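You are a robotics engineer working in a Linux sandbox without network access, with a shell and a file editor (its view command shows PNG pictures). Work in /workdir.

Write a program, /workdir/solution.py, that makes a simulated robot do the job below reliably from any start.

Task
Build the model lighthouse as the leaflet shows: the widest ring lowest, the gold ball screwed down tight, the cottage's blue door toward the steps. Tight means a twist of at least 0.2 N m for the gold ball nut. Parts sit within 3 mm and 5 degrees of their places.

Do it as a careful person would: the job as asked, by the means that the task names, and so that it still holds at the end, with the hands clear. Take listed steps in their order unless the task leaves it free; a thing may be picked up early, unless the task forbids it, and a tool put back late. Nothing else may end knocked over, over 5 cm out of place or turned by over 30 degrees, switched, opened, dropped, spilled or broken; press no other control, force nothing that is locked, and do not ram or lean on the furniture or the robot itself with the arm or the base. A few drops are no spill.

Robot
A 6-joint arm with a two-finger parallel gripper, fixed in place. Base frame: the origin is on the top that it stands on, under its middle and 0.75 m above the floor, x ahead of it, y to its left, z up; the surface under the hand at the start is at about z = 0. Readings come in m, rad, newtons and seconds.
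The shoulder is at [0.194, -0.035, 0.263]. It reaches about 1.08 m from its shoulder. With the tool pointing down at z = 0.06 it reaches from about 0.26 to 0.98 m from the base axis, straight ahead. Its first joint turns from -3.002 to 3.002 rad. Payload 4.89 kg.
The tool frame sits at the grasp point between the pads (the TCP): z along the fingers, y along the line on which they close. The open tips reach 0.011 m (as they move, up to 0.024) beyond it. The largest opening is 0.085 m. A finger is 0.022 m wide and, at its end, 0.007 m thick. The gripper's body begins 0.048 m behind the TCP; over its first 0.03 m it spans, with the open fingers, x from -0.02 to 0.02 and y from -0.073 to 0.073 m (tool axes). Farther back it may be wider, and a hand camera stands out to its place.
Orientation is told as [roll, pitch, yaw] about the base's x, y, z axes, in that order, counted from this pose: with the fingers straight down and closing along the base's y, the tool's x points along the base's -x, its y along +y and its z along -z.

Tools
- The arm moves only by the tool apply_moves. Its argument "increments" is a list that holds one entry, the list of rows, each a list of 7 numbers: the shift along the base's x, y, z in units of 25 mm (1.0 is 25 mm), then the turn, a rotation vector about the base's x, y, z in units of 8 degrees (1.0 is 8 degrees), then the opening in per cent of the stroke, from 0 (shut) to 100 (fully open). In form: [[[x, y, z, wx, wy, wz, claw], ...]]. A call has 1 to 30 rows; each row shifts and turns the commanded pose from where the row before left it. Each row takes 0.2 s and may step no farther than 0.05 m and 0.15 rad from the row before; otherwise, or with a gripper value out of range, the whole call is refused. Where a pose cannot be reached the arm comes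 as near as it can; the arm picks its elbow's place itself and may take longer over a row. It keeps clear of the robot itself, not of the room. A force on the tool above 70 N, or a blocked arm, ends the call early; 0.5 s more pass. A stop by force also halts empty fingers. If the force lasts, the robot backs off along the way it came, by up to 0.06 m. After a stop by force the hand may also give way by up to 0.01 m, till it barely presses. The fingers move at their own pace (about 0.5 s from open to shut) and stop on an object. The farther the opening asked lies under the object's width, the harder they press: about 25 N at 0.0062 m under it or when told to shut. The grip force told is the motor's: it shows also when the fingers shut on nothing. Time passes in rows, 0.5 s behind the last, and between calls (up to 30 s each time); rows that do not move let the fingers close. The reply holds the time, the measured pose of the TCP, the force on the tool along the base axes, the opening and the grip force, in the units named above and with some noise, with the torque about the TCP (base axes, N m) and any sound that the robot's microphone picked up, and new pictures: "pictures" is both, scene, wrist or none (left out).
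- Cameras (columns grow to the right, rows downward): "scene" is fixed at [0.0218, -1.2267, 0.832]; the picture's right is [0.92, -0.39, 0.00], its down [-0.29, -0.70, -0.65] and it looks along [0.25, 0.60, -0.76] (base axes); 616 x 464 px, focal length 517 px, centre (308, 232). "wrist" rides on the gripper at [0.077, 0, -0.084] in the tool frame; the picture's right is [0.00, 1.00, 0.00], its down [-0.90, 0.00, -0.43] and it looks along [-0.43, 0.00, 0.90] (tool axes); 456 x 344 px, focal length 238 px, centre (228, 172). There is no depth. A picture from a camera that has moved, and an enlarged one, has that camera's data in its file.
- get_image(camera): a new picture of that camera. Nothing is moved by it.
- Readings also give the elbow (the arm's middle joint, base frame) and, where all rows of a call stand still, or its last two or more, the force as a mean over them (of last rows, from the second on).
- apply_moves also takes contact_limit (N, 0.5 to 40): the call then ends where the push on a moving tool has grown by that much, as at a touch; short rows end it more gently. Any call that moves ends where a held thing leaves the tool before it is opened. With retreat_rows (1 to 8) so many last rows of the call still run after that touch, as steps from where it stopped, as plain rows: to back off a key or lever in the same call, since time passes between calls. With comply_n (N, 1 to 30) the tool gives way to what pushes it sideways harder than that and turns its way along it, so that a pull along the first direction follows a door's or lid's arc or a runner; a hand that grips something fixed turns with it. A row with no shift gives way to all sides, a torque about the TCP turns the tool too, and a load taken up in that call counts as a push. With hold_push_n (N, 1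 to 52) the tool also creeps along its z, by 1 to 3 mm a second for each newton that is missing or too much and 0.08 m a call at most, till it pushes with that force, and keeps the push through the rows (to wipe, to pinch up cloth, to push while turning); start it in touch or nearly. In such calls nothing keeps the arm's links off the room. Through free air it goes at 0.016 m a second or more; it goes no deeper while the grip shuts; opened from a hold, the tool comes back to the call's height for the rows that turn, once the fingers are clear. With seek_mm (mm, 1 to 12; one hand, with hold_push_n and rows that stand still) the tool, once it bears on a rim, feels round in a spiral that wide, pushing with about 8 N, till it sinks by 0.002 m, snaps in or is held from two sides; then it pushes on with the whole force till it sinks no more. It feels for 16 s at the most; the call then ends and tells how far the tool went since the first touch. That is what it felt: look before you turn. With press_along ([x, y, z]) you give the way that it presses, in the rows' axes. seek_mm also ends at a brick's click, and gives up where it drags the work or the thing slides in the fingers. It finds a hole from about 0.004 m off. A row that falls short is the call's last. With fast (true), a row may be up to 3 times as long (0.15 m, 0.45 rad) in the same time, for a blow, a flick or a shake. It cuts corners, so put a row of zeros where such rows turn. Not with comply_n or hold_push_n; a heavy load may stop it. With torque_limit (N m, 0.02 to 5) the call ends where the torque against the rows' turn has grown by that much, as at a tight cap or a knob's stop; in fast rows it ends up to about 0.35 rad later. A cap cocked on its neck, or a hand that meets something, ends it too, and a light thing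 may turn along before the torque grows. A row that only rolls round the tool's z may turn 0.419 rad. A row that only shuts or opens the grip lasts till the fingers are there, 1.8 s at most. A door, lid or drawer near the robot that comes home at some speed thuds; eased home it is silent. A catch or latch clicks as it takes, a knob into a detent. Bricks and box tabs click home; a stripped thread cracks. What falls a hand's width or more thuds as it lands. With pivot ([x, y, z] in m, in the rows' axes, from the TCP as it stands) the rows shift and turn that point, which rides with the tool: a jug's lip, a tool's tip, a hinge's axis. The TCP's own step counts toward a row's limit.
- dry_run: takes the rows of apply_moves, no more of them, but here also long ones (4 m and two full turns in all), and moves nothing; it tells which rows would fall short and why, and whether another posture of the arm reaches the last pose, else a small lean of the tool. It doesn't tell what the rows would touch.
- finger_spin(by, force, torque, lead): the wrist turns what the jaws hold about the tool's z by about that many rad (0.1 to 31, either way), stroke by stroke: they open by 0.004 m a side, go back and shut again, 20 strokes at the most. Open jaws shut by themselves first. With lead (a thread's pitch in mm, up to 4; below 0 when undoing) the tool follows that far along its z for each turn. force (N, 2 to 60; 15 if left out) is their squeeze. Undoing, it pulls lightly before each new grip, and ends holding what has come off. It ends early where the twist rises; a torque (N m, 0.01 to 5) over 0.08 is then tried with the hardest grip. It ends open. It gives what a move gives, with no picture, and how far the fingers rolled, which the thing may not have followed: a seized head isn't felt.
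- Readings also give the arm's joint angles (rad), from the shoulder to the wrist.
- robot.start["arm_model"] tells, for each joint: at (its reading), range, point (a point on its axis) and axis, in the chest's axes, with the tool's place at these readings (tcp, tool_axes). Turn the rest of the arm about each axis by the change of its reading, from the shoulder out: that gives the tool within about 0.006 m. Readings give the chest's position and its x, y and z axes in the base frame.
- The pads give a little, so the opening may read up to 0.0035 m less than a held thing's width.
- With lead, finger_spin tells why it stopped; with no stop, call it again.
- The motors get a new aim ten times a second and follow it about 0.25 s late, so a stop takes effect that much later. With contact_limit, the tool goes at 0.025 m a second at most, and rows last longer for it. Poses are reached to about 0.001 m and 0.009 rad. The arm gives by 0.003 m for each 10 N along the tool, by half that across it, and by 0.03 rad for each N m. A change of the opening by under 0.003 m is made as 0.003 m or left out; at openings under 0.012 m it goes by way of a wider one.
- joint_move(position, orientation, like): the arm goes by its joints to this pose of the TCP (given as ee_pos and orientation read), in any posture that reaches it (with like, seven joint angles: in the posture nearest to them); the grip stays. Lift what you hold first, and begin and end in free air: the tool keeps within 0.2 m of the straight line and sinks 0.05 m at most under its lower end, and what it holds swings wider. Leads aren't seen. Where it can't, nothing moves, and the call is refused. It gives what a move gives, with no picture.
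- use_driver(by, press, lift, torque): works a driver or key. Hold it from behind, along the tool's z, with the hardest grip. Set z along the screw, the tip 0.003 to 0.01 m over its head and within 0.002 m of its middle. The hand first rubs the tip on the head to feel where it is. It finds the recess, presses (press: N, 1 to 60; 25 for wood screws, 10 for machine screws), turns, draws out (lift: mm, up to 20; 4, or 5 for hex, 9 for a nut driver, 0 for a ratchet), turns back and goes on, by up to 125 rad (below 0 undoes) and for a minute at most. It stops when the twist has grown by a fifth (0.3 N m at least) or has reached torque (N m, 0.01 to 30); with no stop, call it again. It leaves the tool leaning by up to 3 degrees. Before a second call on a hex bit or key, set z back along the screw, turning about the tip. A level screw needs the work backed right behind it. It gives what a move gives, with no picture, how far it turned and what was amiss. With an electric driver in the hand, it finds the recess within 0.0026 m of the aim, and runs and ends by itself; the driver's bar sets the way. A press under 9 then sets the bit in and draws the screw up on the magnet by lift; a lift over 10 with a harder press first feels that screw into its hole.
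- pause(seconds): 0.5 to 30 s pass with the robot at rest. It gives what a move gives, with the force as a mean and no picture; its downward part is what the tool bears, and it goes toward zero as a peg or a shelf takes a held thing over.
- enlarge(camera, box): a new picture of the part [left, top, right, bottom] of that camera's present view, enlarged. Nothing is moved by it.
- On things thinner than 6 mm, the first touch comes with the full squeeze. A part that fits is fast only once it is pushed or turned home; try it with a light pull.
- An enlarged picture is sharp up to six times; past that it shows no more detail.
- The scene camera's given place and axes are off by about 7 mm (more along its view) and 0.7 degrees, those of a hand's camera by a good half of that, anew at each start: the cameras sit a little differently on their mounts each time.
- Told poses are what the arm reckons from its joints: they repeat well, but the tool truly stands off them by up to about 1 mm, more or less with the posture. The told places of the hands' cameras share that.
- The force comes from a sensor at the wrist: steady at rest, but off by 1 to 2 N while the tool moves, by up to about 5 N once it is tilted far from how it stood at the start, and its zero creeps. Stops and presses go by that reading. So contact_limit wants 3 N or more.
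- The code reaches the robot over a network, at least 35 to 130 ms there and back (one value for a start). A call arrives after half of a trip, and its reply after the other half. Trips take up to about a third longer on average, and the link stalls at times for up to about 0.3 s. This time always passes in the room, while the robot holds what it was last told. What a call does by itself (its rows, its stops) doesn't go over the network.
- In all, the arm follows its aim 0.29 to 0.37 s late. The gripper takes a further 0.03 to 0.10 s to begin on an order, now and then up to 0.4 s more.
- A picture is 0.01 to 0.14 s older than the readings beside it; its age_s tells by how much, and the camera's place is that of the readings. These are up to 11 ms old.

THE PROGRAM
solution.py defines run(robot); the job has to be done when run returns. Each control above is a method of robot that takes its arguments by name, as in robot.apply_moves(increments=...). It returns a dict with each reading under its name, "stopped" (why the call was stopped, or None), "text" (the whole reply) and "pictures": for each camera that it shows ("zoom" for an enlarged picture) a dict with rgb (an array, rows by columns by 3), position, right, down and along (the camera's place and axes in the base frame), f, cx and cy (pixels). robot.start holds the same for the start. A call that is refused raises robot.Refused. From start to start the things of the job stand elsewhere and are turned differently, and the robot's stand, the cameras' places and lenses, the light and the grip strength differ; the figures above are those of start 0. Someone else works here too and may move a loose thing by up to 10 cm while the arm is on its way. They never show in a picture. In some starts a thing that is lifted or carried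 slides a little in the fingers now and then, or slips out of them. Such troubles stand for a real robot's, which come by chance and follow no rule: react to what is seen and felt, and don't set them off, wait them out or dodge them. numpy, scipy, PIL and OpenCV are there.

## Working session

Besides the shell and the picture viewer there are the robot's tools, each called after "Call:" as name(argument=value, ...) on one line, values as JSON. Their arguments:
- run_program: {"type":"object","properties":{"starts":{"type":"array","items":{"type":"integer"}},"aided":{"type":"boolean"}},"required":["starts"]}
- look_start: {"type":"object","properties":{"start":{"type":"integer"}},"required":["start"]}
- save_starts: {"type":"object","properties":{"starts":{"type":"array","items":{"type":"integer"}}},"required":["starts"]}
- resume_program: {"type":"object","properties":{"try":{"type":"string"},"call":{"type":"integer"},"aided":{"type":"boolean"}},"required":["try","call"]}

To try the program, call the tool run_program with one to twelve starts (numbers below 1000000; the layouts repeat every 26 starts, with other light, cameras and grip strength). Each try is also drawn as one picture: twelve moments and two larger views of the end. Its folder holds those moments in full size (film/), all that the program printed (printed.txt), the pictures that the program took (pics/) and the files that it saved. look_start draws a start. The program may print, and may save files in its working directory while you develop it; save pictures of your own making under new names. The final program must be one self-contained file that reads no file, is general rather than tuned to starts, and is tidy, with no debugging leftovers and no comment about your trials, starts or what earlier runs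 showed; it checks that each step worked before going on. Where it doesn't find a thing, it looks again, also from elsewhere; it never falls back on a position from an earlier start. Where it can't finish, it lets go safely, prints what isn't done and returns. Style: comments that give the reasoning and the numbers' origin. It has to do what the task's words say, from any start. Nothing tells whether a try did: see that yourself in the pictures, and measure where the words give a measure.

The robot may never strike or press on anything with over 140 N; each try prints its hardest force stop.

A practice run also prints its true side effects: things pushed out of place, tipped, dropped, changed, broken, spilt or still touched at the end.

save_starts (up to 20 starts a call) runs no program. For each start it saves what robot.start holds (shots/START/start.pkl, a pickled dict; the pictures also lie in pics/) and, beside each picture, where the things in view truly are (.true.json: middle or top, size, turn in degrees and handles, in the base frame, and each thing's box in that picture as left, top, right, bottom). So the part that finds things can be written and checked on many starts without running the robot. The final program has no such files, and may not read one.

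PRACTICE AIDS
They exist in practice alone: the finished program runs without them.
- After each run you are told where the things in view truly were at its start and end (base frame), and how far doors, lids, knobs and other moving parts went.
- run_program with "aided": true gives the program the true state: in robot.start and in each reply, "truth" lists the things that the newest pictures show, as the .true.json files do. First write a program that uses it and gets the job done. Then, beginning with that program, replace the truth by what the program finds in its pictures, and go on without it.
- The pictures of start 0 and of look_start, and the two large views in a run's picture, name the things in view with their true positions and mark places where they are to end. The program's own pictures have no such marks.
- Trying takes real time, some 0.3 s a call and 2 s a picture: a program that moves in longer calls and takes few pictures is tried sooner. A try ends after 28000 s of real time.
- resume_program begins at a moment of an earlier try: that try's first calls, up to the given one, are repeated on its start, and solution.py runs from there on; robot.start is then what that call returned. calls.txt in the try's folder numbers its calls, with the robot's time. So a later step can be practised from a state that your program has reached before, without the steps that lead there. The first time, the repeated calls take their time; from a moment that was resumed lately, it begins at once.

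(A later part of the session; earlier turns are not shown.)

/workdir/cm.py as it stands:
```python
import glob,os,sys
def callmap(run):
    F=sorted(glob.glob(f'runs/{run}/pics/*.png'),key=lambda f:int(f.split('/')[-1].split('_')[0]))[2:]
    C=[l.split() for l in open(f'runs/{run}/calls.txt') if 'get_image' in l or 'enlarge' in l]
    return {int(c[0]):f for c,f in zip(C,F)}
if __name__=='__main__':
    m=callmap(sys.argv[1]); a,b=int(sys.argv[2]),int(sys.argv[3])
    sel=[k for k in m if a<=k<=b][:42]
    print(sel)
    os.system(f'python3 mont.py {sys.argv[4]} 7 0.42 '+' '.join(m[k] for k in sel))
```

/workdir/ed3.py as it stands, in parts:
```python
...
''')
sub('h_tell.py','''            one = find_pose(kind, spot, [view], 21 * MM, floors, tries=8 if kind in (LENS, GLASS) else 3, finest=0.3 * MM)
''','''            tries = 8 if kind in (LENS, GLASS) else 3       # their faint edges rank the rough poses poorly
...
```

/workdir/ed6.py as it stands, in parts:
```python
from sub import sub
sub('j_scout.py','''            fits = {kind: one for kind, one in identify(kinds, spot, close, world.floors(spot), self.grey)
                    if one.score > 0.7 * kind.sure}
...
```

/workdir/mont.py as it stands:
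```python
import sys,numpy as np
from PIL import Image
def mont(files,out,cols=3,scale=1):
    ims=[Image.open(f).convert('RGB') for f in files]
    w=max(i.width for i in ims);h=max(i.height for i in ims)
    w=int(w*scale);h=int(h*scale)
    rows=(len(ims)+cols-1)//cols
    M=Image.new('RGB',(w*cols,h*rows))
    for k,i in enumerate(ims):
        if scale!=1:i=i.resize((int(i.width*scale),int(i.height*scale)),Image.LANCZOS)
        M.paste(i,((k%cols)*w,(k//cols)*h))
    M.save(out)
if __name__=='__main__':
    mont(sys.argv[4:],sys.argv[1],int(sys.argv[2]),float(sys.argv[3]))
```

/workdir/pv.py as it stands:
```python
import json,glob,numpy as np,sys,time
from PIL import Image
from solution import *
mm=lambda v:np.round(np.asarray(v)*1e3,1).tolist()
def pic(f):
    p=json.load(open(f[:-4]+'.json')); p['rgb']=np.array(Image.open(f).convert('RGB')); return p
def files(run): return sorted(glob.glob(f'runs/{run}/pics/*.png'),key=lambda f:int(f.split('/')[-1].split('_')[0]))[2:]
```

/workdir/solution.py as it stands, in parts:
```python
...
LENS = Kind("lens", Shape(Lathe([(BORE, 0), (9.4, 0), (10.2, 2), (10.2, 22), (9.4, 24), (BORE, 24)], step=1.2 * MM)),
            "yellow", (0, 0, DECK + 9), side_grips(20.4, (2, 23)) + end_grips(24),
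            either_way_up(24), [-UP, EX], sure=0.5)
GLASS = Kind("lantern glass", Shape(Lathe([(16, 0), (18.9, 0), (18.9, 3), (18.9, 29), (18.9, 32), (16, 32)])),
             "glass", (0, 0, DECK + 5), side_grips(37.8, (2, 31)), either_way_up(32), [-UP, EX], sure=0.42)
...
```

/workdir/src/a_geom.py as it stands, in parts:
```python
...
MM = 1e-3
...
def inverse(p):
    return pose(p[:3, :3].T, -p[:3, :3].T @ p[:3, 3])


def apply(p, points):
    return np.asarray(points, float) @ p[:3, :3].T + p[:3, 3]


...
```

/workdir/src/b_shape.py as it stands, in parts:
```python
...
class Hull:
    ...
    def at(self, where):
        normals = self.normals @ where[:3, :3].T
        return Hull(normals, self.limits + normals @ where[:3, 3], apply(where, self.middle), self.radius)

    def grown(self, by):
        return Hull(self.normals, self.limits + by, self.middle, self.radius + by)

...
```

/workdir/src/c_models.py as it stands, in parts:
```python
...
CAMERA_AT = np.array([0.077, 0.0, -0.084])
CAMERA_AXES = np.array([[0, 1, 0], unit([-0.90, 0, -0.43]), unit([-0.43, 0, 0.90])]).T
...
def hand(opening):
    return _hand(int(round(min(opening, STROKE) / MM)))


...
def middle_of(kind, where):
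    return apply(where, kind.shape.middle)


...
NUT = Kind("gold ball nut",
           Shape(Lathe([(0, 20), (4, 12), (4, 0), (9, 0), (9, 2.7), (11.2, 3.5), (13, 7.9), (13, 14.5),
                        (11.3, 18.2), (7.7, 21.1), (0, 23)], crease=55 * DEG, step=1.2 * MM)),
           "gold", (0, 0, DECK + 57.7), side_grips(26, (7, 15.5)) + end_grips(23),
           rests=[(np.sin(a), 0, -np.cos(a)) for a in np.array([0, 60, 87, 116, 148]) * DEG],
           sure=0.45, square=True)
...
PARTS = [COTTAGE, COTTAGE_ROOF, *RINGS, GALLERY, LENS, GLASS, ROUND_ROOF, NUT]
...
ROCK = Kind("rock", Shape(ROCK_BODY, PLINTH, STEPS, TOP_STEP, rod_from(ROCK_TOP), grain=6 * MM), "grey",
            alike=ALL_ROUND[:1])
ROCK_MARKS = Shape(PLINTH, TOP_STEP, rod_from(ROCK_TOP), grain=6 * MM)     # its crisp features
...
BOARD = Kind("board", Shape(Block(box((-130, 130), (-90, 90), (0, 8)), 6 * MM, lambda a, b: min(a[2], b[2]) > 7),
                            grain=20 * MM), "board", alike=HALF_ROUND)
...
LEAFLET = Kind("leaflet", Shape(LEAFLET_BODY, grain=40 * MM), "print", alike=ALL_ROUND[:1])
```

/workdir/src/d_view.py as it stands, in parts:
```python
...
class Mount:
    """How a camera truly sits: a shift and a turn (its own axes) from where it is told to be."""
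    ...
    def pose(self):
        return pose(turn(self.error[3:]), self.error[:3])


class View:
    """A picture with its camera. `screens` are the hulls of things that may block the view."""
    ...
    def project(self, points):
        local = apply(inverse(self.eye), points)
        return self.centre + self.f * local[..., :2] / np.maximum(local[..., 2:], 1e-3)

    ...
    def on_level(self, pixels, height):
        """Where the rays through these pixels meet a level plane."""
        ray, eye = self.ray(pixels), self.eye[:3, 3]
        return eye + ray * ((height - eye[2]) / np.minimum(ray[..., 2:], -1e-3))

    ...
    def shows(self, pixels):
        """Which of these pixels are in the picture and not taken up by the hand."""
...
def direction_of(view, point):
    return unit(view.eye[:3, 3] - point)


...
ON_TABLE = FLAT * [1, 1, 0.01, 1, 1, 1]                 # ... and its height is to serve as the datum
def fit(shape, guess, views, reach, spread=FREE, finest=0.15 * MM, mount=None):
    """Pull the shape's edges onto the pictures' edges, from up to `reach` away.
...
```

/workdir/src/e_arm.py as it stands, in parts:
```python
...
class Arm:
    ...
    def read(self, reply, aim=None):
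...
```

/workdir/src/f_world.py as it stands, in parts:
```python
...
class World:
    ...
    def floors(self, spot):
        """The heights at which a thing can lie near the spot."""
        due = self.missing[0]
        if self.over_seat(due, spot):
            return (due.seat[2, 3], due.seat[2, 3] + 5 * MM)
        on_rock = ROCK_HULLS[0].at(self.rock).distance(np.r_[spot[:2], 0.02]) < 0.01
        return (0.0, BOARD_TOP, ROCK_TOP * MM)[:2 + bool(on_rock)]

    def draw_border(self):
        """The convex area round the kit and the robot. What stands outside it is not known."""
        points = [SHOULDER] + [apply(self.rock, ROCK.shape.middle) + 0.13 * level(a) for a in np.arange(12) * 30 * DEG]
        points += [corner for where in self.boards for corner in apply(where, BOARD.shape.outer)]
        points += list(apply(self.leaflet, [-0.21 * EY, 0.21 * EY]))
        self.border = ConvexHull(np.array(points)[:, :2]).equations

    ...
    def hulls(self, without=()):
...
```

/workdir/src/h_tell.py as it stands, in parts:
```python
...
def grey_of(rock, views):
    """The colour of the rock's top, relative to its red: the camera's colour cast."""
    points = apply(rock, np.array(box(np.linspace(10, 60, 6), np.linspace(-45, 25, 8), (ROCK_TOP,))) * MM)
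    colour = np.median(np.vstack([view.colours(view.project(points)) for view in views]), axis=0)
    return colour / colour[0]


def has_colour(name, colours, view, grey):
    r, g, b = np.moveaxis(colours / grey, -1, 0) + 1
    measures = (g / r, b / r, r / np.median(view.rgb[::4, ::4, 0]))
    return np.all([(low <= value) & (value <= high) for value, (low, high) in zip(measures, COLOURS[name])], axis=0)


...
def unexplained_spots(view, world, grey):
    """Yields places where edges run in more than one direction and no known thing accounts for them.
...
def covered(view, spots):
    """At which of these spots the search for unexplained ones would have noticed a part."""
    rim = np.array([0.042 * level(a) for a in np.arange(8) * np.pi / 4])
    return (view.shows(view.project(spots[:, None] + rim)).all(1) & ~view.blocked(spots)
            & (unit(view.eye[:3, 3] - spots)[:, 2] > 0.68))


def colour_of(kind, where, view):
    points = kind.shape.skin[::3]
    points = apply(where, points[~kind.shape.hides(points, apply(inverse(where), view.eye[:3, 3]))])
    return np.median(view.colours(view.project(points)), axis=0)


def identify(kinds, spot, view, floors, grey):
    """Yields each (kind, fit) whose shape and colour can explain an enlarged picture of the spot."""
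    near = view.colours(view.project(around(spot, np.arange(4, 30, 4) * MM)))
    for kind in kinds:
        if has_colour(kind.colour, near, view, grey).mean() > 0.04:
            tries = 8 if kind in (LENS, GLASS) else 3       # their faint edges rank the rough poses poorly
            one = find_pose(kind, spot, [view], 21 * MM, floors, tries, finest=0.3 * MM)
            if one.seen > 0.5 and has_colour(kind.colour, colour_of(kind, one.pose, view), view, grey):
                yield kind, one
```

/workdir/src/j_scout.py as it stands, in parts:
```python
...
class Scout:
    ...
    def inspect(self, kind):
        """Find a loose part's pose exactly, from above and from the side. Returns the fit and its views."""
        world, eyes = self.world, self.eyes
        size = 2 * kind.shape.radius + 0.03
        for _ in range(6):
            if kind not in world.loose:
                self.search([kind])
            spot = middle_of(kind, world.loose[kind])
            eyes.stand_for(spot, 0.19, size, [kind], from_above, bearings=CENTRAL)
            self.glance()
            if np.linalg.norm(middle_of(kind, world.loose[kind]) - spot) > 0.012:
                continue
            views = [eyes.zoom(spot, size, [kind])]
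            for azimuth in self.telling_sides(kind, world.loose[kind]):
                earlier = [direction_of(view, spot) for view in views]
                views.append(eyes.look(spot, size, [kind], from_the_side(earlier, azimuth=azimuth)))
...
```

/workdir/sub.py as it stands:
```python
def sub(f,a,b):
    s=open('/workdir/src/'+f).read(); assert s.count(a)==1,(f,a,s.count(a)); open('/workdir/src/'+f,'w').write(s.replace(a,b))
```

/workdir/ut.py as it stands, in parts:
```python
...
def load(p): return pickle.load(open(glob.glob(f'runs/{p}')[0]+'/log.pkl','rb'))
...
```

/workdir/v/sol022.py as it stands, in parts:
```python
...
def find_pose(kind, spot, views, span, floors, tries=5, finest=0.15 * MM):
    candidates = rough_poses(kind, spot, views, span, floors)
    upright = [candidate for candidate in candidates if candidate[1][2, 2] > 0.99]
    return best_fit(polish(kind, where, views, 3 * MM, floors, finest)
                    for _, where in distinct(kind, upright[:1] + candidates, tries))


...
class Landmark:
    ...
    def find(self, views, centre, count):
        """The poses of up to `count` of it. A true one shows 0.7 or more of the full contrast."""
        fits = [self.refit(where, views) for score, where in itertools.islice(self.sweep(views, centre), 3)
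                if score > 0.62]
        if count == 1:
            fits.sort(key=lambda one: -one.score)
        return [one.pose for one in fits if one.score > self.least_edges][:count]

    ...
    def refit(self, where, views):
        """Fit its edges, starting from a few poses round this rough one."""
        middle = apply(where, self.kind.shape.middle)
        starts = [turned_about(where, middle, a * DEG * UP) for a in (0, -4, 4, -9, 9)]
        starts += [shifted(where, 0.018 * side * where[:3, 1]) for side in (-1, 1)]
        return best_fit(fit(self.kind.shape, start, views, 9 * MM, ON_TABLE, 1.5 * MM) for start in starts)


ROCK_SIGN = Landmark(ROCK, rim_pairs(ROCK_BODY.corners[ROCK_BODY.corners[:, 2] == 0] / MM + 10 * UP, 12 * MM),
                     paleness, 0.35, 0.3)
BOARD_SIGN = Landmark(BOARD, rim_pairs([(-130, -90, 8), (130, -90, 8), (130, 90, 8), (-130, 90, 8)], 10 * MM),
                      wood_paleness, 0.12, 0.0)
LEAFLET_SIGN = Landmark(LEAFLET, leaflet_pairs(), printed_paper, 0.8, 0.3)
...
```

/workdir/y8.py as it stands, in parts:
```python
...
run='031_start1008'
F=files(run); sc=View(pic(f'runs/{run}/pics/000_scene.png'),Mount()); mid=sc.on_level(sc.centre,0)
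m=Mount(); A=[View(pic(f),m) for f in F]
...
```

View /workdir/v/a.png

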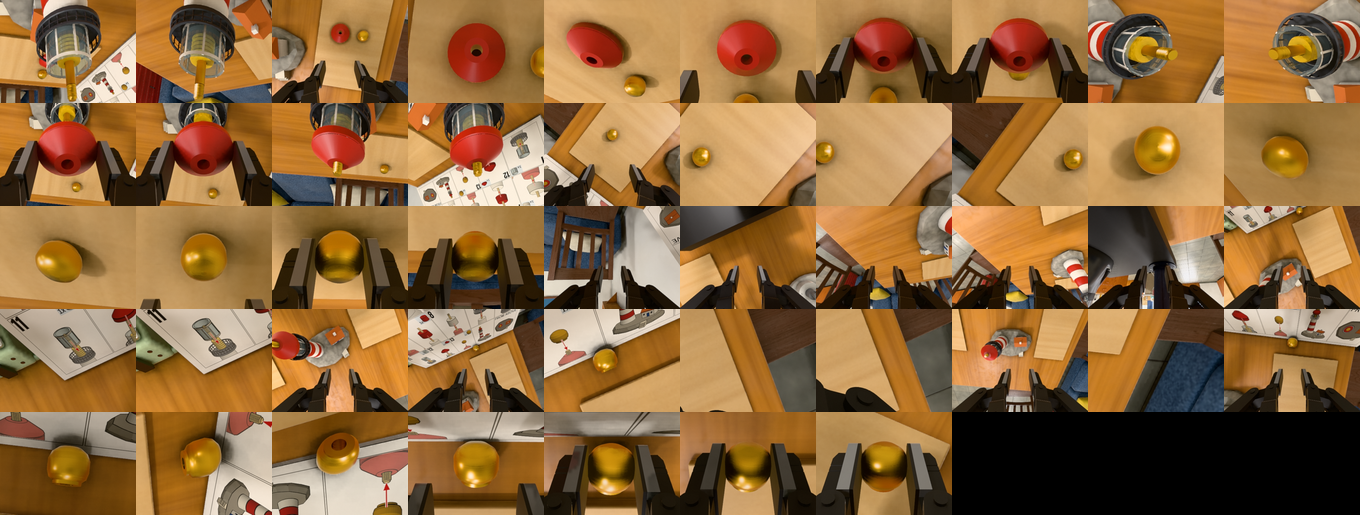

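```bash
cd /workdir; sed -n '/^class Eyes/,/def stand_for/p' src/i_eyes.py; grep -n "LEAFLET_BODY =" -B2 -A3 src/c_models.py; grep -n "^CAMERA" src/*.py
```

```text
class Eyes:
    def __init__(self, arm, world):
        self.arm, self.world, self.mount = arm, world, Mount()
        lens = arm.robot.start["pictures"]["wrist"]
        self.f, self.half = lens["f"], np.array([lens["cx"], lens["cy"]])

    def travel(self, goal):
        path = self.world.route(self.arm.aim, goal, self.arm.opening)
        stopped = "there is no clear way" if path is None else self.arm.follow(path)
        if stopped:
            self.world.failed.append(goal)
            raise Blocked(f"the arm did not arrive ({stopped})")

    def screens(self, tool, subjects):
        """All that may hide the subjects. Things are shrunk a little, as the subject may touch them."""
        out = [hull.at(tool).grown(0.7 * MM) for hull in hand(self.arm.opening).hulls[:-2]]
        out += [hull.grown(-MM) for hull in self.world.hulls(without=[BOARD, LEAFLET, *subjects])]
        if self.world.held and self.world.held[0] not in subjects:
            kind, inside = self.world.held
            out.append(kind.shape.hull.at(tool @ inside).grown(2 * MM))
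        return out

    def whole(self, subjects=()):
        picture = self.arm.robot.get_image(camera="wrist")["pictures"]["wrist"]
        return View(picture, self.mount, self.screens(self.arm.tool, subjects))

    def zoom(self, point, size, subjects):
        """An enlarged picture that takes in `size` metres round the point."""
        eye = self.arm.tool @ pose(CAMERA_AXES, CAMERA_AT) @ self.mount.pose()
        local = apply(inverse(eye), point)
        depth = max(local[2], 0.03)
        share = np.clip(0.5 * size * self.f * np.linalg.norm(local) / depth ** 2 / self.half[1], 1 / 6, 1)
        half = share * self.half
        middle = np.clip(self.half + self.f * local[:2] / depth, half, 2 * self.half - half)
        reply = self.arm.robot.enlarge(camera="wrist", box=[float(v) for v in np.r_[middle - half, middle + half]])
        return View(reply["pictures"]["zoom"], self.mount, self.screens(self.arm.tool, subjects))

    def best_stand(self, point, distance, size, subjects, prefer, rots, bearings):
        """The tool pose that puts the camera at that distance from the point, with a clear view of it."""
        now = self.arm.aim
        if rots is None:
            azimuths = heading(np.cross(now[:3, 1], UP)) + np.arange(12) * 30 * DEG
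            rots = [pointing(a, lean * DEG) for a in azimuths for lean in (-20, 0, 20, 35, 50)]
        tools = np.array([pose(rot, point - rot @ (CAMERA_AT + far * CAMERA_AXES @ bearing))
                          for rot in rots for bearing in bearings for far in (distance, 1.3 * distance)])
        eyes = tools[:, :3, 3] + tools[:, :3, :3] @ CAMERA_AT
        joints = joints_for(tools)
        cost = (prefer(unit(eyes - point)) + 0.5 * discomfort(joints) + np.tile([0, 0.7], len(tools) // 2)
                + 0.3 * np.abs(joints - joints_for(now)).max(1))
        cost[~self.world.allows(tools)] = np.inf
        hulls = self.world.hulls() + [STRAYS]
        probes = point + 0.3 * size * np.array([0 * UP, EX, -EX, EY, -EY])
        chosen = []
        for k in np.argsort(cost):
            if not cost[k] < min(chosen, default=[np.inf])[0]:
                break
            if self.world.room(tools[k], self.arm.opening, hulls, True) > 15 * MM:
                hidden = np.any([hull.cuts(probes, eyes[k]) for hull in self.screens(tools[k], subjects)], axis=0)
                chosen.append((cost[k] + 4 * hidden.mean(), k))
        if not chosen:
            raise Blocked("there is no place to look from")
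        return tools[min(chosen)[1]]

    def stand_for(self, point, distance, size, subjects, prefer, rots=None, bearings=ANYWHERE):
254-
255-# The leaflet's origin is the middle of its lower edge; it leans away along x.
256:LEAFLET_BODY = Block([(x, y, z) for y in (-210, 210) for x, z in ((0, 0), (0, 3), (191, 266), (195, 266), (195, 0))],
257-                     8 * MM, lambda a, b: all(p[0] < 192 and p[2] > 1 for p in (a, b)))
258-LEAFLET = Kind("leaflet", Shape(LEAFLET_BODY, grain=40 * MM), "print", alike=ALL_ROUND[:1])
src/c_models.py:9:CAMERA_AT = np.array([0.077, 0.0, -0.084])
src/c_models.py:10:CAMERA_AXES = np.array([[0, 1, 0], unit([-0.90, 0, -0.43]), unit([-0.43, 0, 0.90])]).T
```

```bash
cd /workdir; cat > y10.py <<'EOF'
exec(open('pv.py').read())
import pickle,os
from cm import callmap
def setup(run):
    M=callmap(run); K=sorted(M); m=Mount(); W=World(); cache=f'v/w_{run}.pkl'
    if not os.path.exists(cache):
        V=[View(pic(M[k]),m) for k in K[:14]]
        sc=View(pic(f'runs/{run}/pics/000_scene.png'),Mount()); mid=sc.on_level(sc.centre,0)
        rock=ROCK_SIGN.find(V[:4],mid,1)[0]; leaf=LEAFLET_SIGN.find(V[:4],mid,1)[0]; boards=BOARD_SIGN.find(V[:4],mid,2)
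        rock=fit(ROCK.shape,rock,V[4:10:2],12*MM,ON_TABLE,0.8*MM,m).pose
        rock=fit(ROCK_MARKS,rock,V[5:10:2]+V[10:],10*MM,ON_TABLE,mount=m).pose
        pickle.dump((m.error,rock,LEAFLET_SIGN.refit(leaf,V[:4]).pose,[BOARD_SIGN.refit(b,V[:4]).pose for b in boards],grey_of(rock,V[4:10:2])),open(cache,'wb'))
    m.error,W.rock,W.leaflet,W.boards,grey=pickle.load(open(cache,'rb')); W.draw_border()
    def view(k,opening=0.03,subjects=()):
        v=View(pic(M[k]),m); tool=v.told@inverse(pose(CAMERA_AXES,CAMERA_AT))
        v.screens=[h.at(tool).grown(0.7*MM) for h in hand(opening).hulls[:-2]]+[h.grown(-MM) for h in W.hulls(without=[BOARD,LEAFLET,*subjects])]
        return v
    return M,W,grey,view
if __name__=='__main__':
    M,W,grey,view=setup('039_start1024'); W.built=PARTS[:-1]
    v=view(694); nut=v.on_level(v.size/2,0.013); print(mm(nut),mm(apply(inverse(W.leaflet),nut)))
    K=sorted(M)
    for i,k in enumerate(K):
        if 474<k<692:
            v=view(k); px=v.project(nut[None])
            if 'wrist' in M[k] and v.shows(px)[0]:
                S=list(unexplained_spots(v,W,grey))
                print(k,'px',px.round()[0],'dir',np.round(direction_of(v,nut)@W.leaflet[:3,:3],2),'cov',covered(v,nut[None])[0],[mm(np.linalg.norm(s-nut)) for s in S],flush=True)
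            elif 'zoom' in M[k] and np.linalg.norm(v.on_level(v.size/2,0.02)-nut)<0.04:
                s=v.on_level(v.size/2,0.02); print('   zoom',k,mm(s-nut),[round(o.score,2) for _,o in identify([NUT],s,v,W.floors(s),grey)])
EOF
OMP_NUM_THREADS=1 timeout 550 python3 y10.py
```

```text
[465.9, -816.4, 13.0] [-7.5, -25.2, 13.0]
477 px [282. 173.] dir [-0.31  0.36  0.88] cov False []
479 px [136.  85.] dir [-0.32 -0.25  0.91] cov True [12.0, 177.9, 296.5]
482 px [416. 160.] dir [-0.39  0.48  0.79] cov True [12.0, 236.7]
484 px [63. 63.] dir [-0.58 -0.16  0.8 ] cov True [354.1, 15.6]
499 px [389. 257.] dir [-0.1   0.64  0.77] cov False [279.6, 331.6, 296.9, 239.6, 308.2]
543 px [288. 166.] dir [-0.39  0.6   0.7 ] cov False [15.7]
   zoom 544 [-7.5, 11.6, 7.0] [0.27]
549 px [328. 117.] dir [-0.48  0.4   0.78] cov True [14.5]
553 px [362.  38.] dir [-0.49 -0.11  0.86] cov False [175.4, 281.6, 186.1, 310.5, 252.7, 212.8, 167.3]
574 px [248. 288.] dir [-0.29  0.91  0.31] cov False []
576 px [395. 224.] dir [-0.7   0.56  0.44] cov False []
679 px [252.  15.] dir [-0.39  0.25  0.88] cov False [284.4, 262.9]
685 px [227. 129.] dir [-0.07  0.03  1.  ] cov True [10.8, 264.4, 301.5]
   zoom 686 [-5.4, -6.4, 7.0] [0.56]
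```

```bash
cd /workdir; cat > y11.py <<'EOF'
from y10 import *
M,W,grey,view=setup('039_start1024'); W.built=PARTS[:-1]
v=view(694); nut=v.on_level(v.size/2,0.013)
for k in sorted(M):
    if 'zoom' in M[k] and k<560:
        p=json.load(open(M[k][:-4]+'.json')); 
        v=View({**p,'rgb':np.zeros(Image.open(M[k]).size[::-1]+(3,))},view(694).mount) if 0 else None
        v=view(k); s=v.on_level(v.size/2,0.02)
        if np.linalg.norm(s-nut)<0.035 or 477<k<490: print(k,mm(s-nut))
for k in (544,686):
    v=view(k); s=v.on_level(v.size/2,0.02)
    for tries in (3,5,8):
        o=find_pose(NUT,s,[v],21*MM,W.floors(s),tries,finest=0.3*MM); print(k,tries,round(o.score,2),mm(middle_of(NUT,o.pose)-nut))
    o=find_pose(NUT,nut,[v],6*MM,W.floors(s),5,finest=0.3*MM); print(k,'near',round(o.score,2),mm(middle_of(NUT,o.pose)-nut))
os.system('python3 mont.py v/a.png 4 0.6 '+' '.join(M[k] for k in (479,480,543,544) if k in M))
EOF
OMP_NUM_THREADS=1 timeout 550 python3 y11.py
```

```text
76 [-9.2, -8.0, 7.0]
81 [-13.4, -14.9, 7.0]
480 [-60.7, -286.5, 7.0]
544 [-7.5, 11.6, 7.0]
544 3 0.27 [-12.5, 17.6, 20.1]
544 5 0.39 [-8.8, 9.7, 11.1]
544 8 0.45 [14.4, 27.8, 0.5]
544 near 0.74 [-3.0, -0.4, 2.1]
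686 3 0.56 [-1.1, 0.5, 6.4]
686 5 0.6 [-1.3, 0.3, 3.4]
686 8 0.66 [-2.3, 0.3, 4.9]
686 near 0.66 [-2.1, 0.4, 4.2]
```

View /workdir/v/a.png

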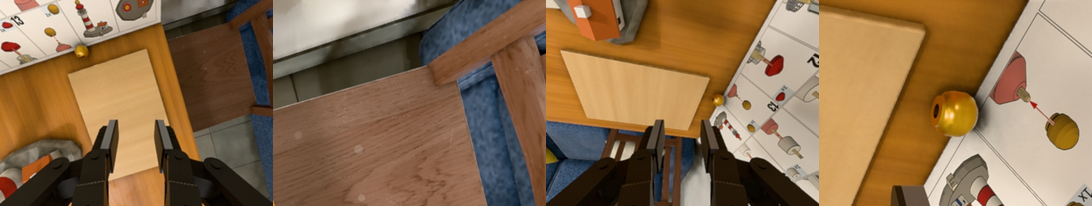

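```bash
cd /workdir; cat > y12.py <<'EOF'
from y10 import *
M,W,grey,view=setup('039_start1024'); W.built=PARTS[:-1]
R={3:[],5:[],8:[]}
for k in sorted(M):
    if 'zoom' in M[k] and 474<k<692:
        v=view(k); s=v.on_level(v.size/2,0.02)
        for tries in R:
            o=find_pose(NUT,s,[v],21*MM,W.floors(s),tries,finest=0.3*MM)
            if o.score>0.315 and o.seen>0.5 and has_colour('gold',colour_of(NUT,o.pose,v),v,grey): R[tries].append((k,round(o.score,2)))
print(sum('zoom' in M[k] and 474<k<692 for k in M)); [print(t,r) for t,r in R.items()]
EOF
OMP_NUM_THREADS=1 timeout 570 python3 y12.py; python3 - <<EOF
from cm import callmap
import os
m=callmap('039_start1033'); sel=[k for k in m if 440<=k<=490]
print(sel)
os.system('python3 mont.py v/a.png 10 0.3 '+' '.join(m[k] for k in sel[:20]))
EOF
```

```text
63
3 [(686, 0.56), (687, 0.46)]
5 [(544, 0.39), (592, 0.36), (686, 0.6), (687, 0.46)]
8 [(592, 0.36), (686, 0.66), (687, 0.46)]
[440, 442, 444, 446, 448, 457, 459, 461, 463, 465, 467, 469, 471, 473, 474, 475, 476, 478, 479, 481, 483, 486, 490]
```

View /workdir/v/a.png

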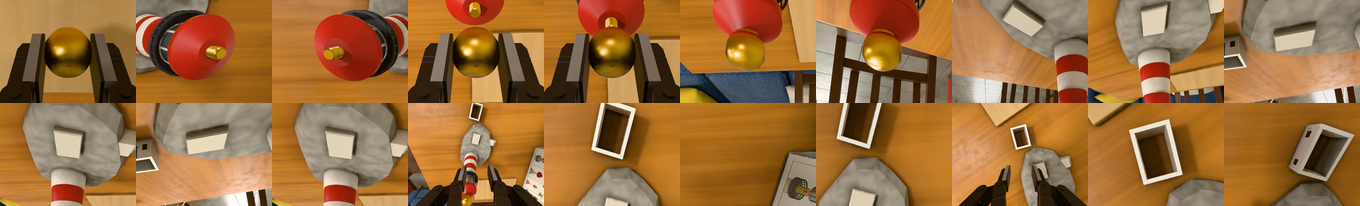

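```bash
cd /workdir; cat > ed9.py <<'EOF'
from sub import sub
sub('h_tell.py','''            tries = 8 if kind in (LENS, GLASS) else 3       # their faint edges rank the rough poses poorly
''','''            tries = {LENS: 8, GLASS: 8, NUT: 5}.get(kind, 3)    # their faint edges rank the rough poses poorly
''')
sub('j_scout.py','''        size = 2 * kind.shape.radius + 0.03
        for _ in range(6):
''','''        size = 2 * kind.shape.radius + 0.03
        if kind not in world.loose:     # it has fallen or been moved, perhaps to a spot that was bare before
            self.ruled_out = [(other, spot) for other, spot in self.ruled_out if other is not kind]
        for _ in range(8):
''')
EOF
python3 ed9.py; python3 final.py; python3 -c "import solution"; cp solution.py final_v4.py; diff final_v3.py final_v4.py; grep -n -i "open(\|truth\|pickle\|start [0-9]\|trial\|earlier run" solution.py | head
```

```text
unused in edges {'eye'}
unused in skin {'step'}
unused attrs set()
unused globals [] []
2400 lines; long: []
1673c1673
<             tries = 8 if kind in (LENS, GLASS) else 3       # their faint edges rank the rough poses poorly
---
>             tries = {LENS: 8, GLASS: 8, NUT: 5}.get(kind, 3)    # their faint edges rank the rough poses poorly
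1938c1938,1940
<         for _ in range(6):
---
>         if kind not in world.loose:     # it has fallen or been moved, perhaps to a spot that was bare before
>             self.ruled_out = [(other, spot) for other, spot in self.ruled_out if other is not kind]
>         for _ in range(8):
```

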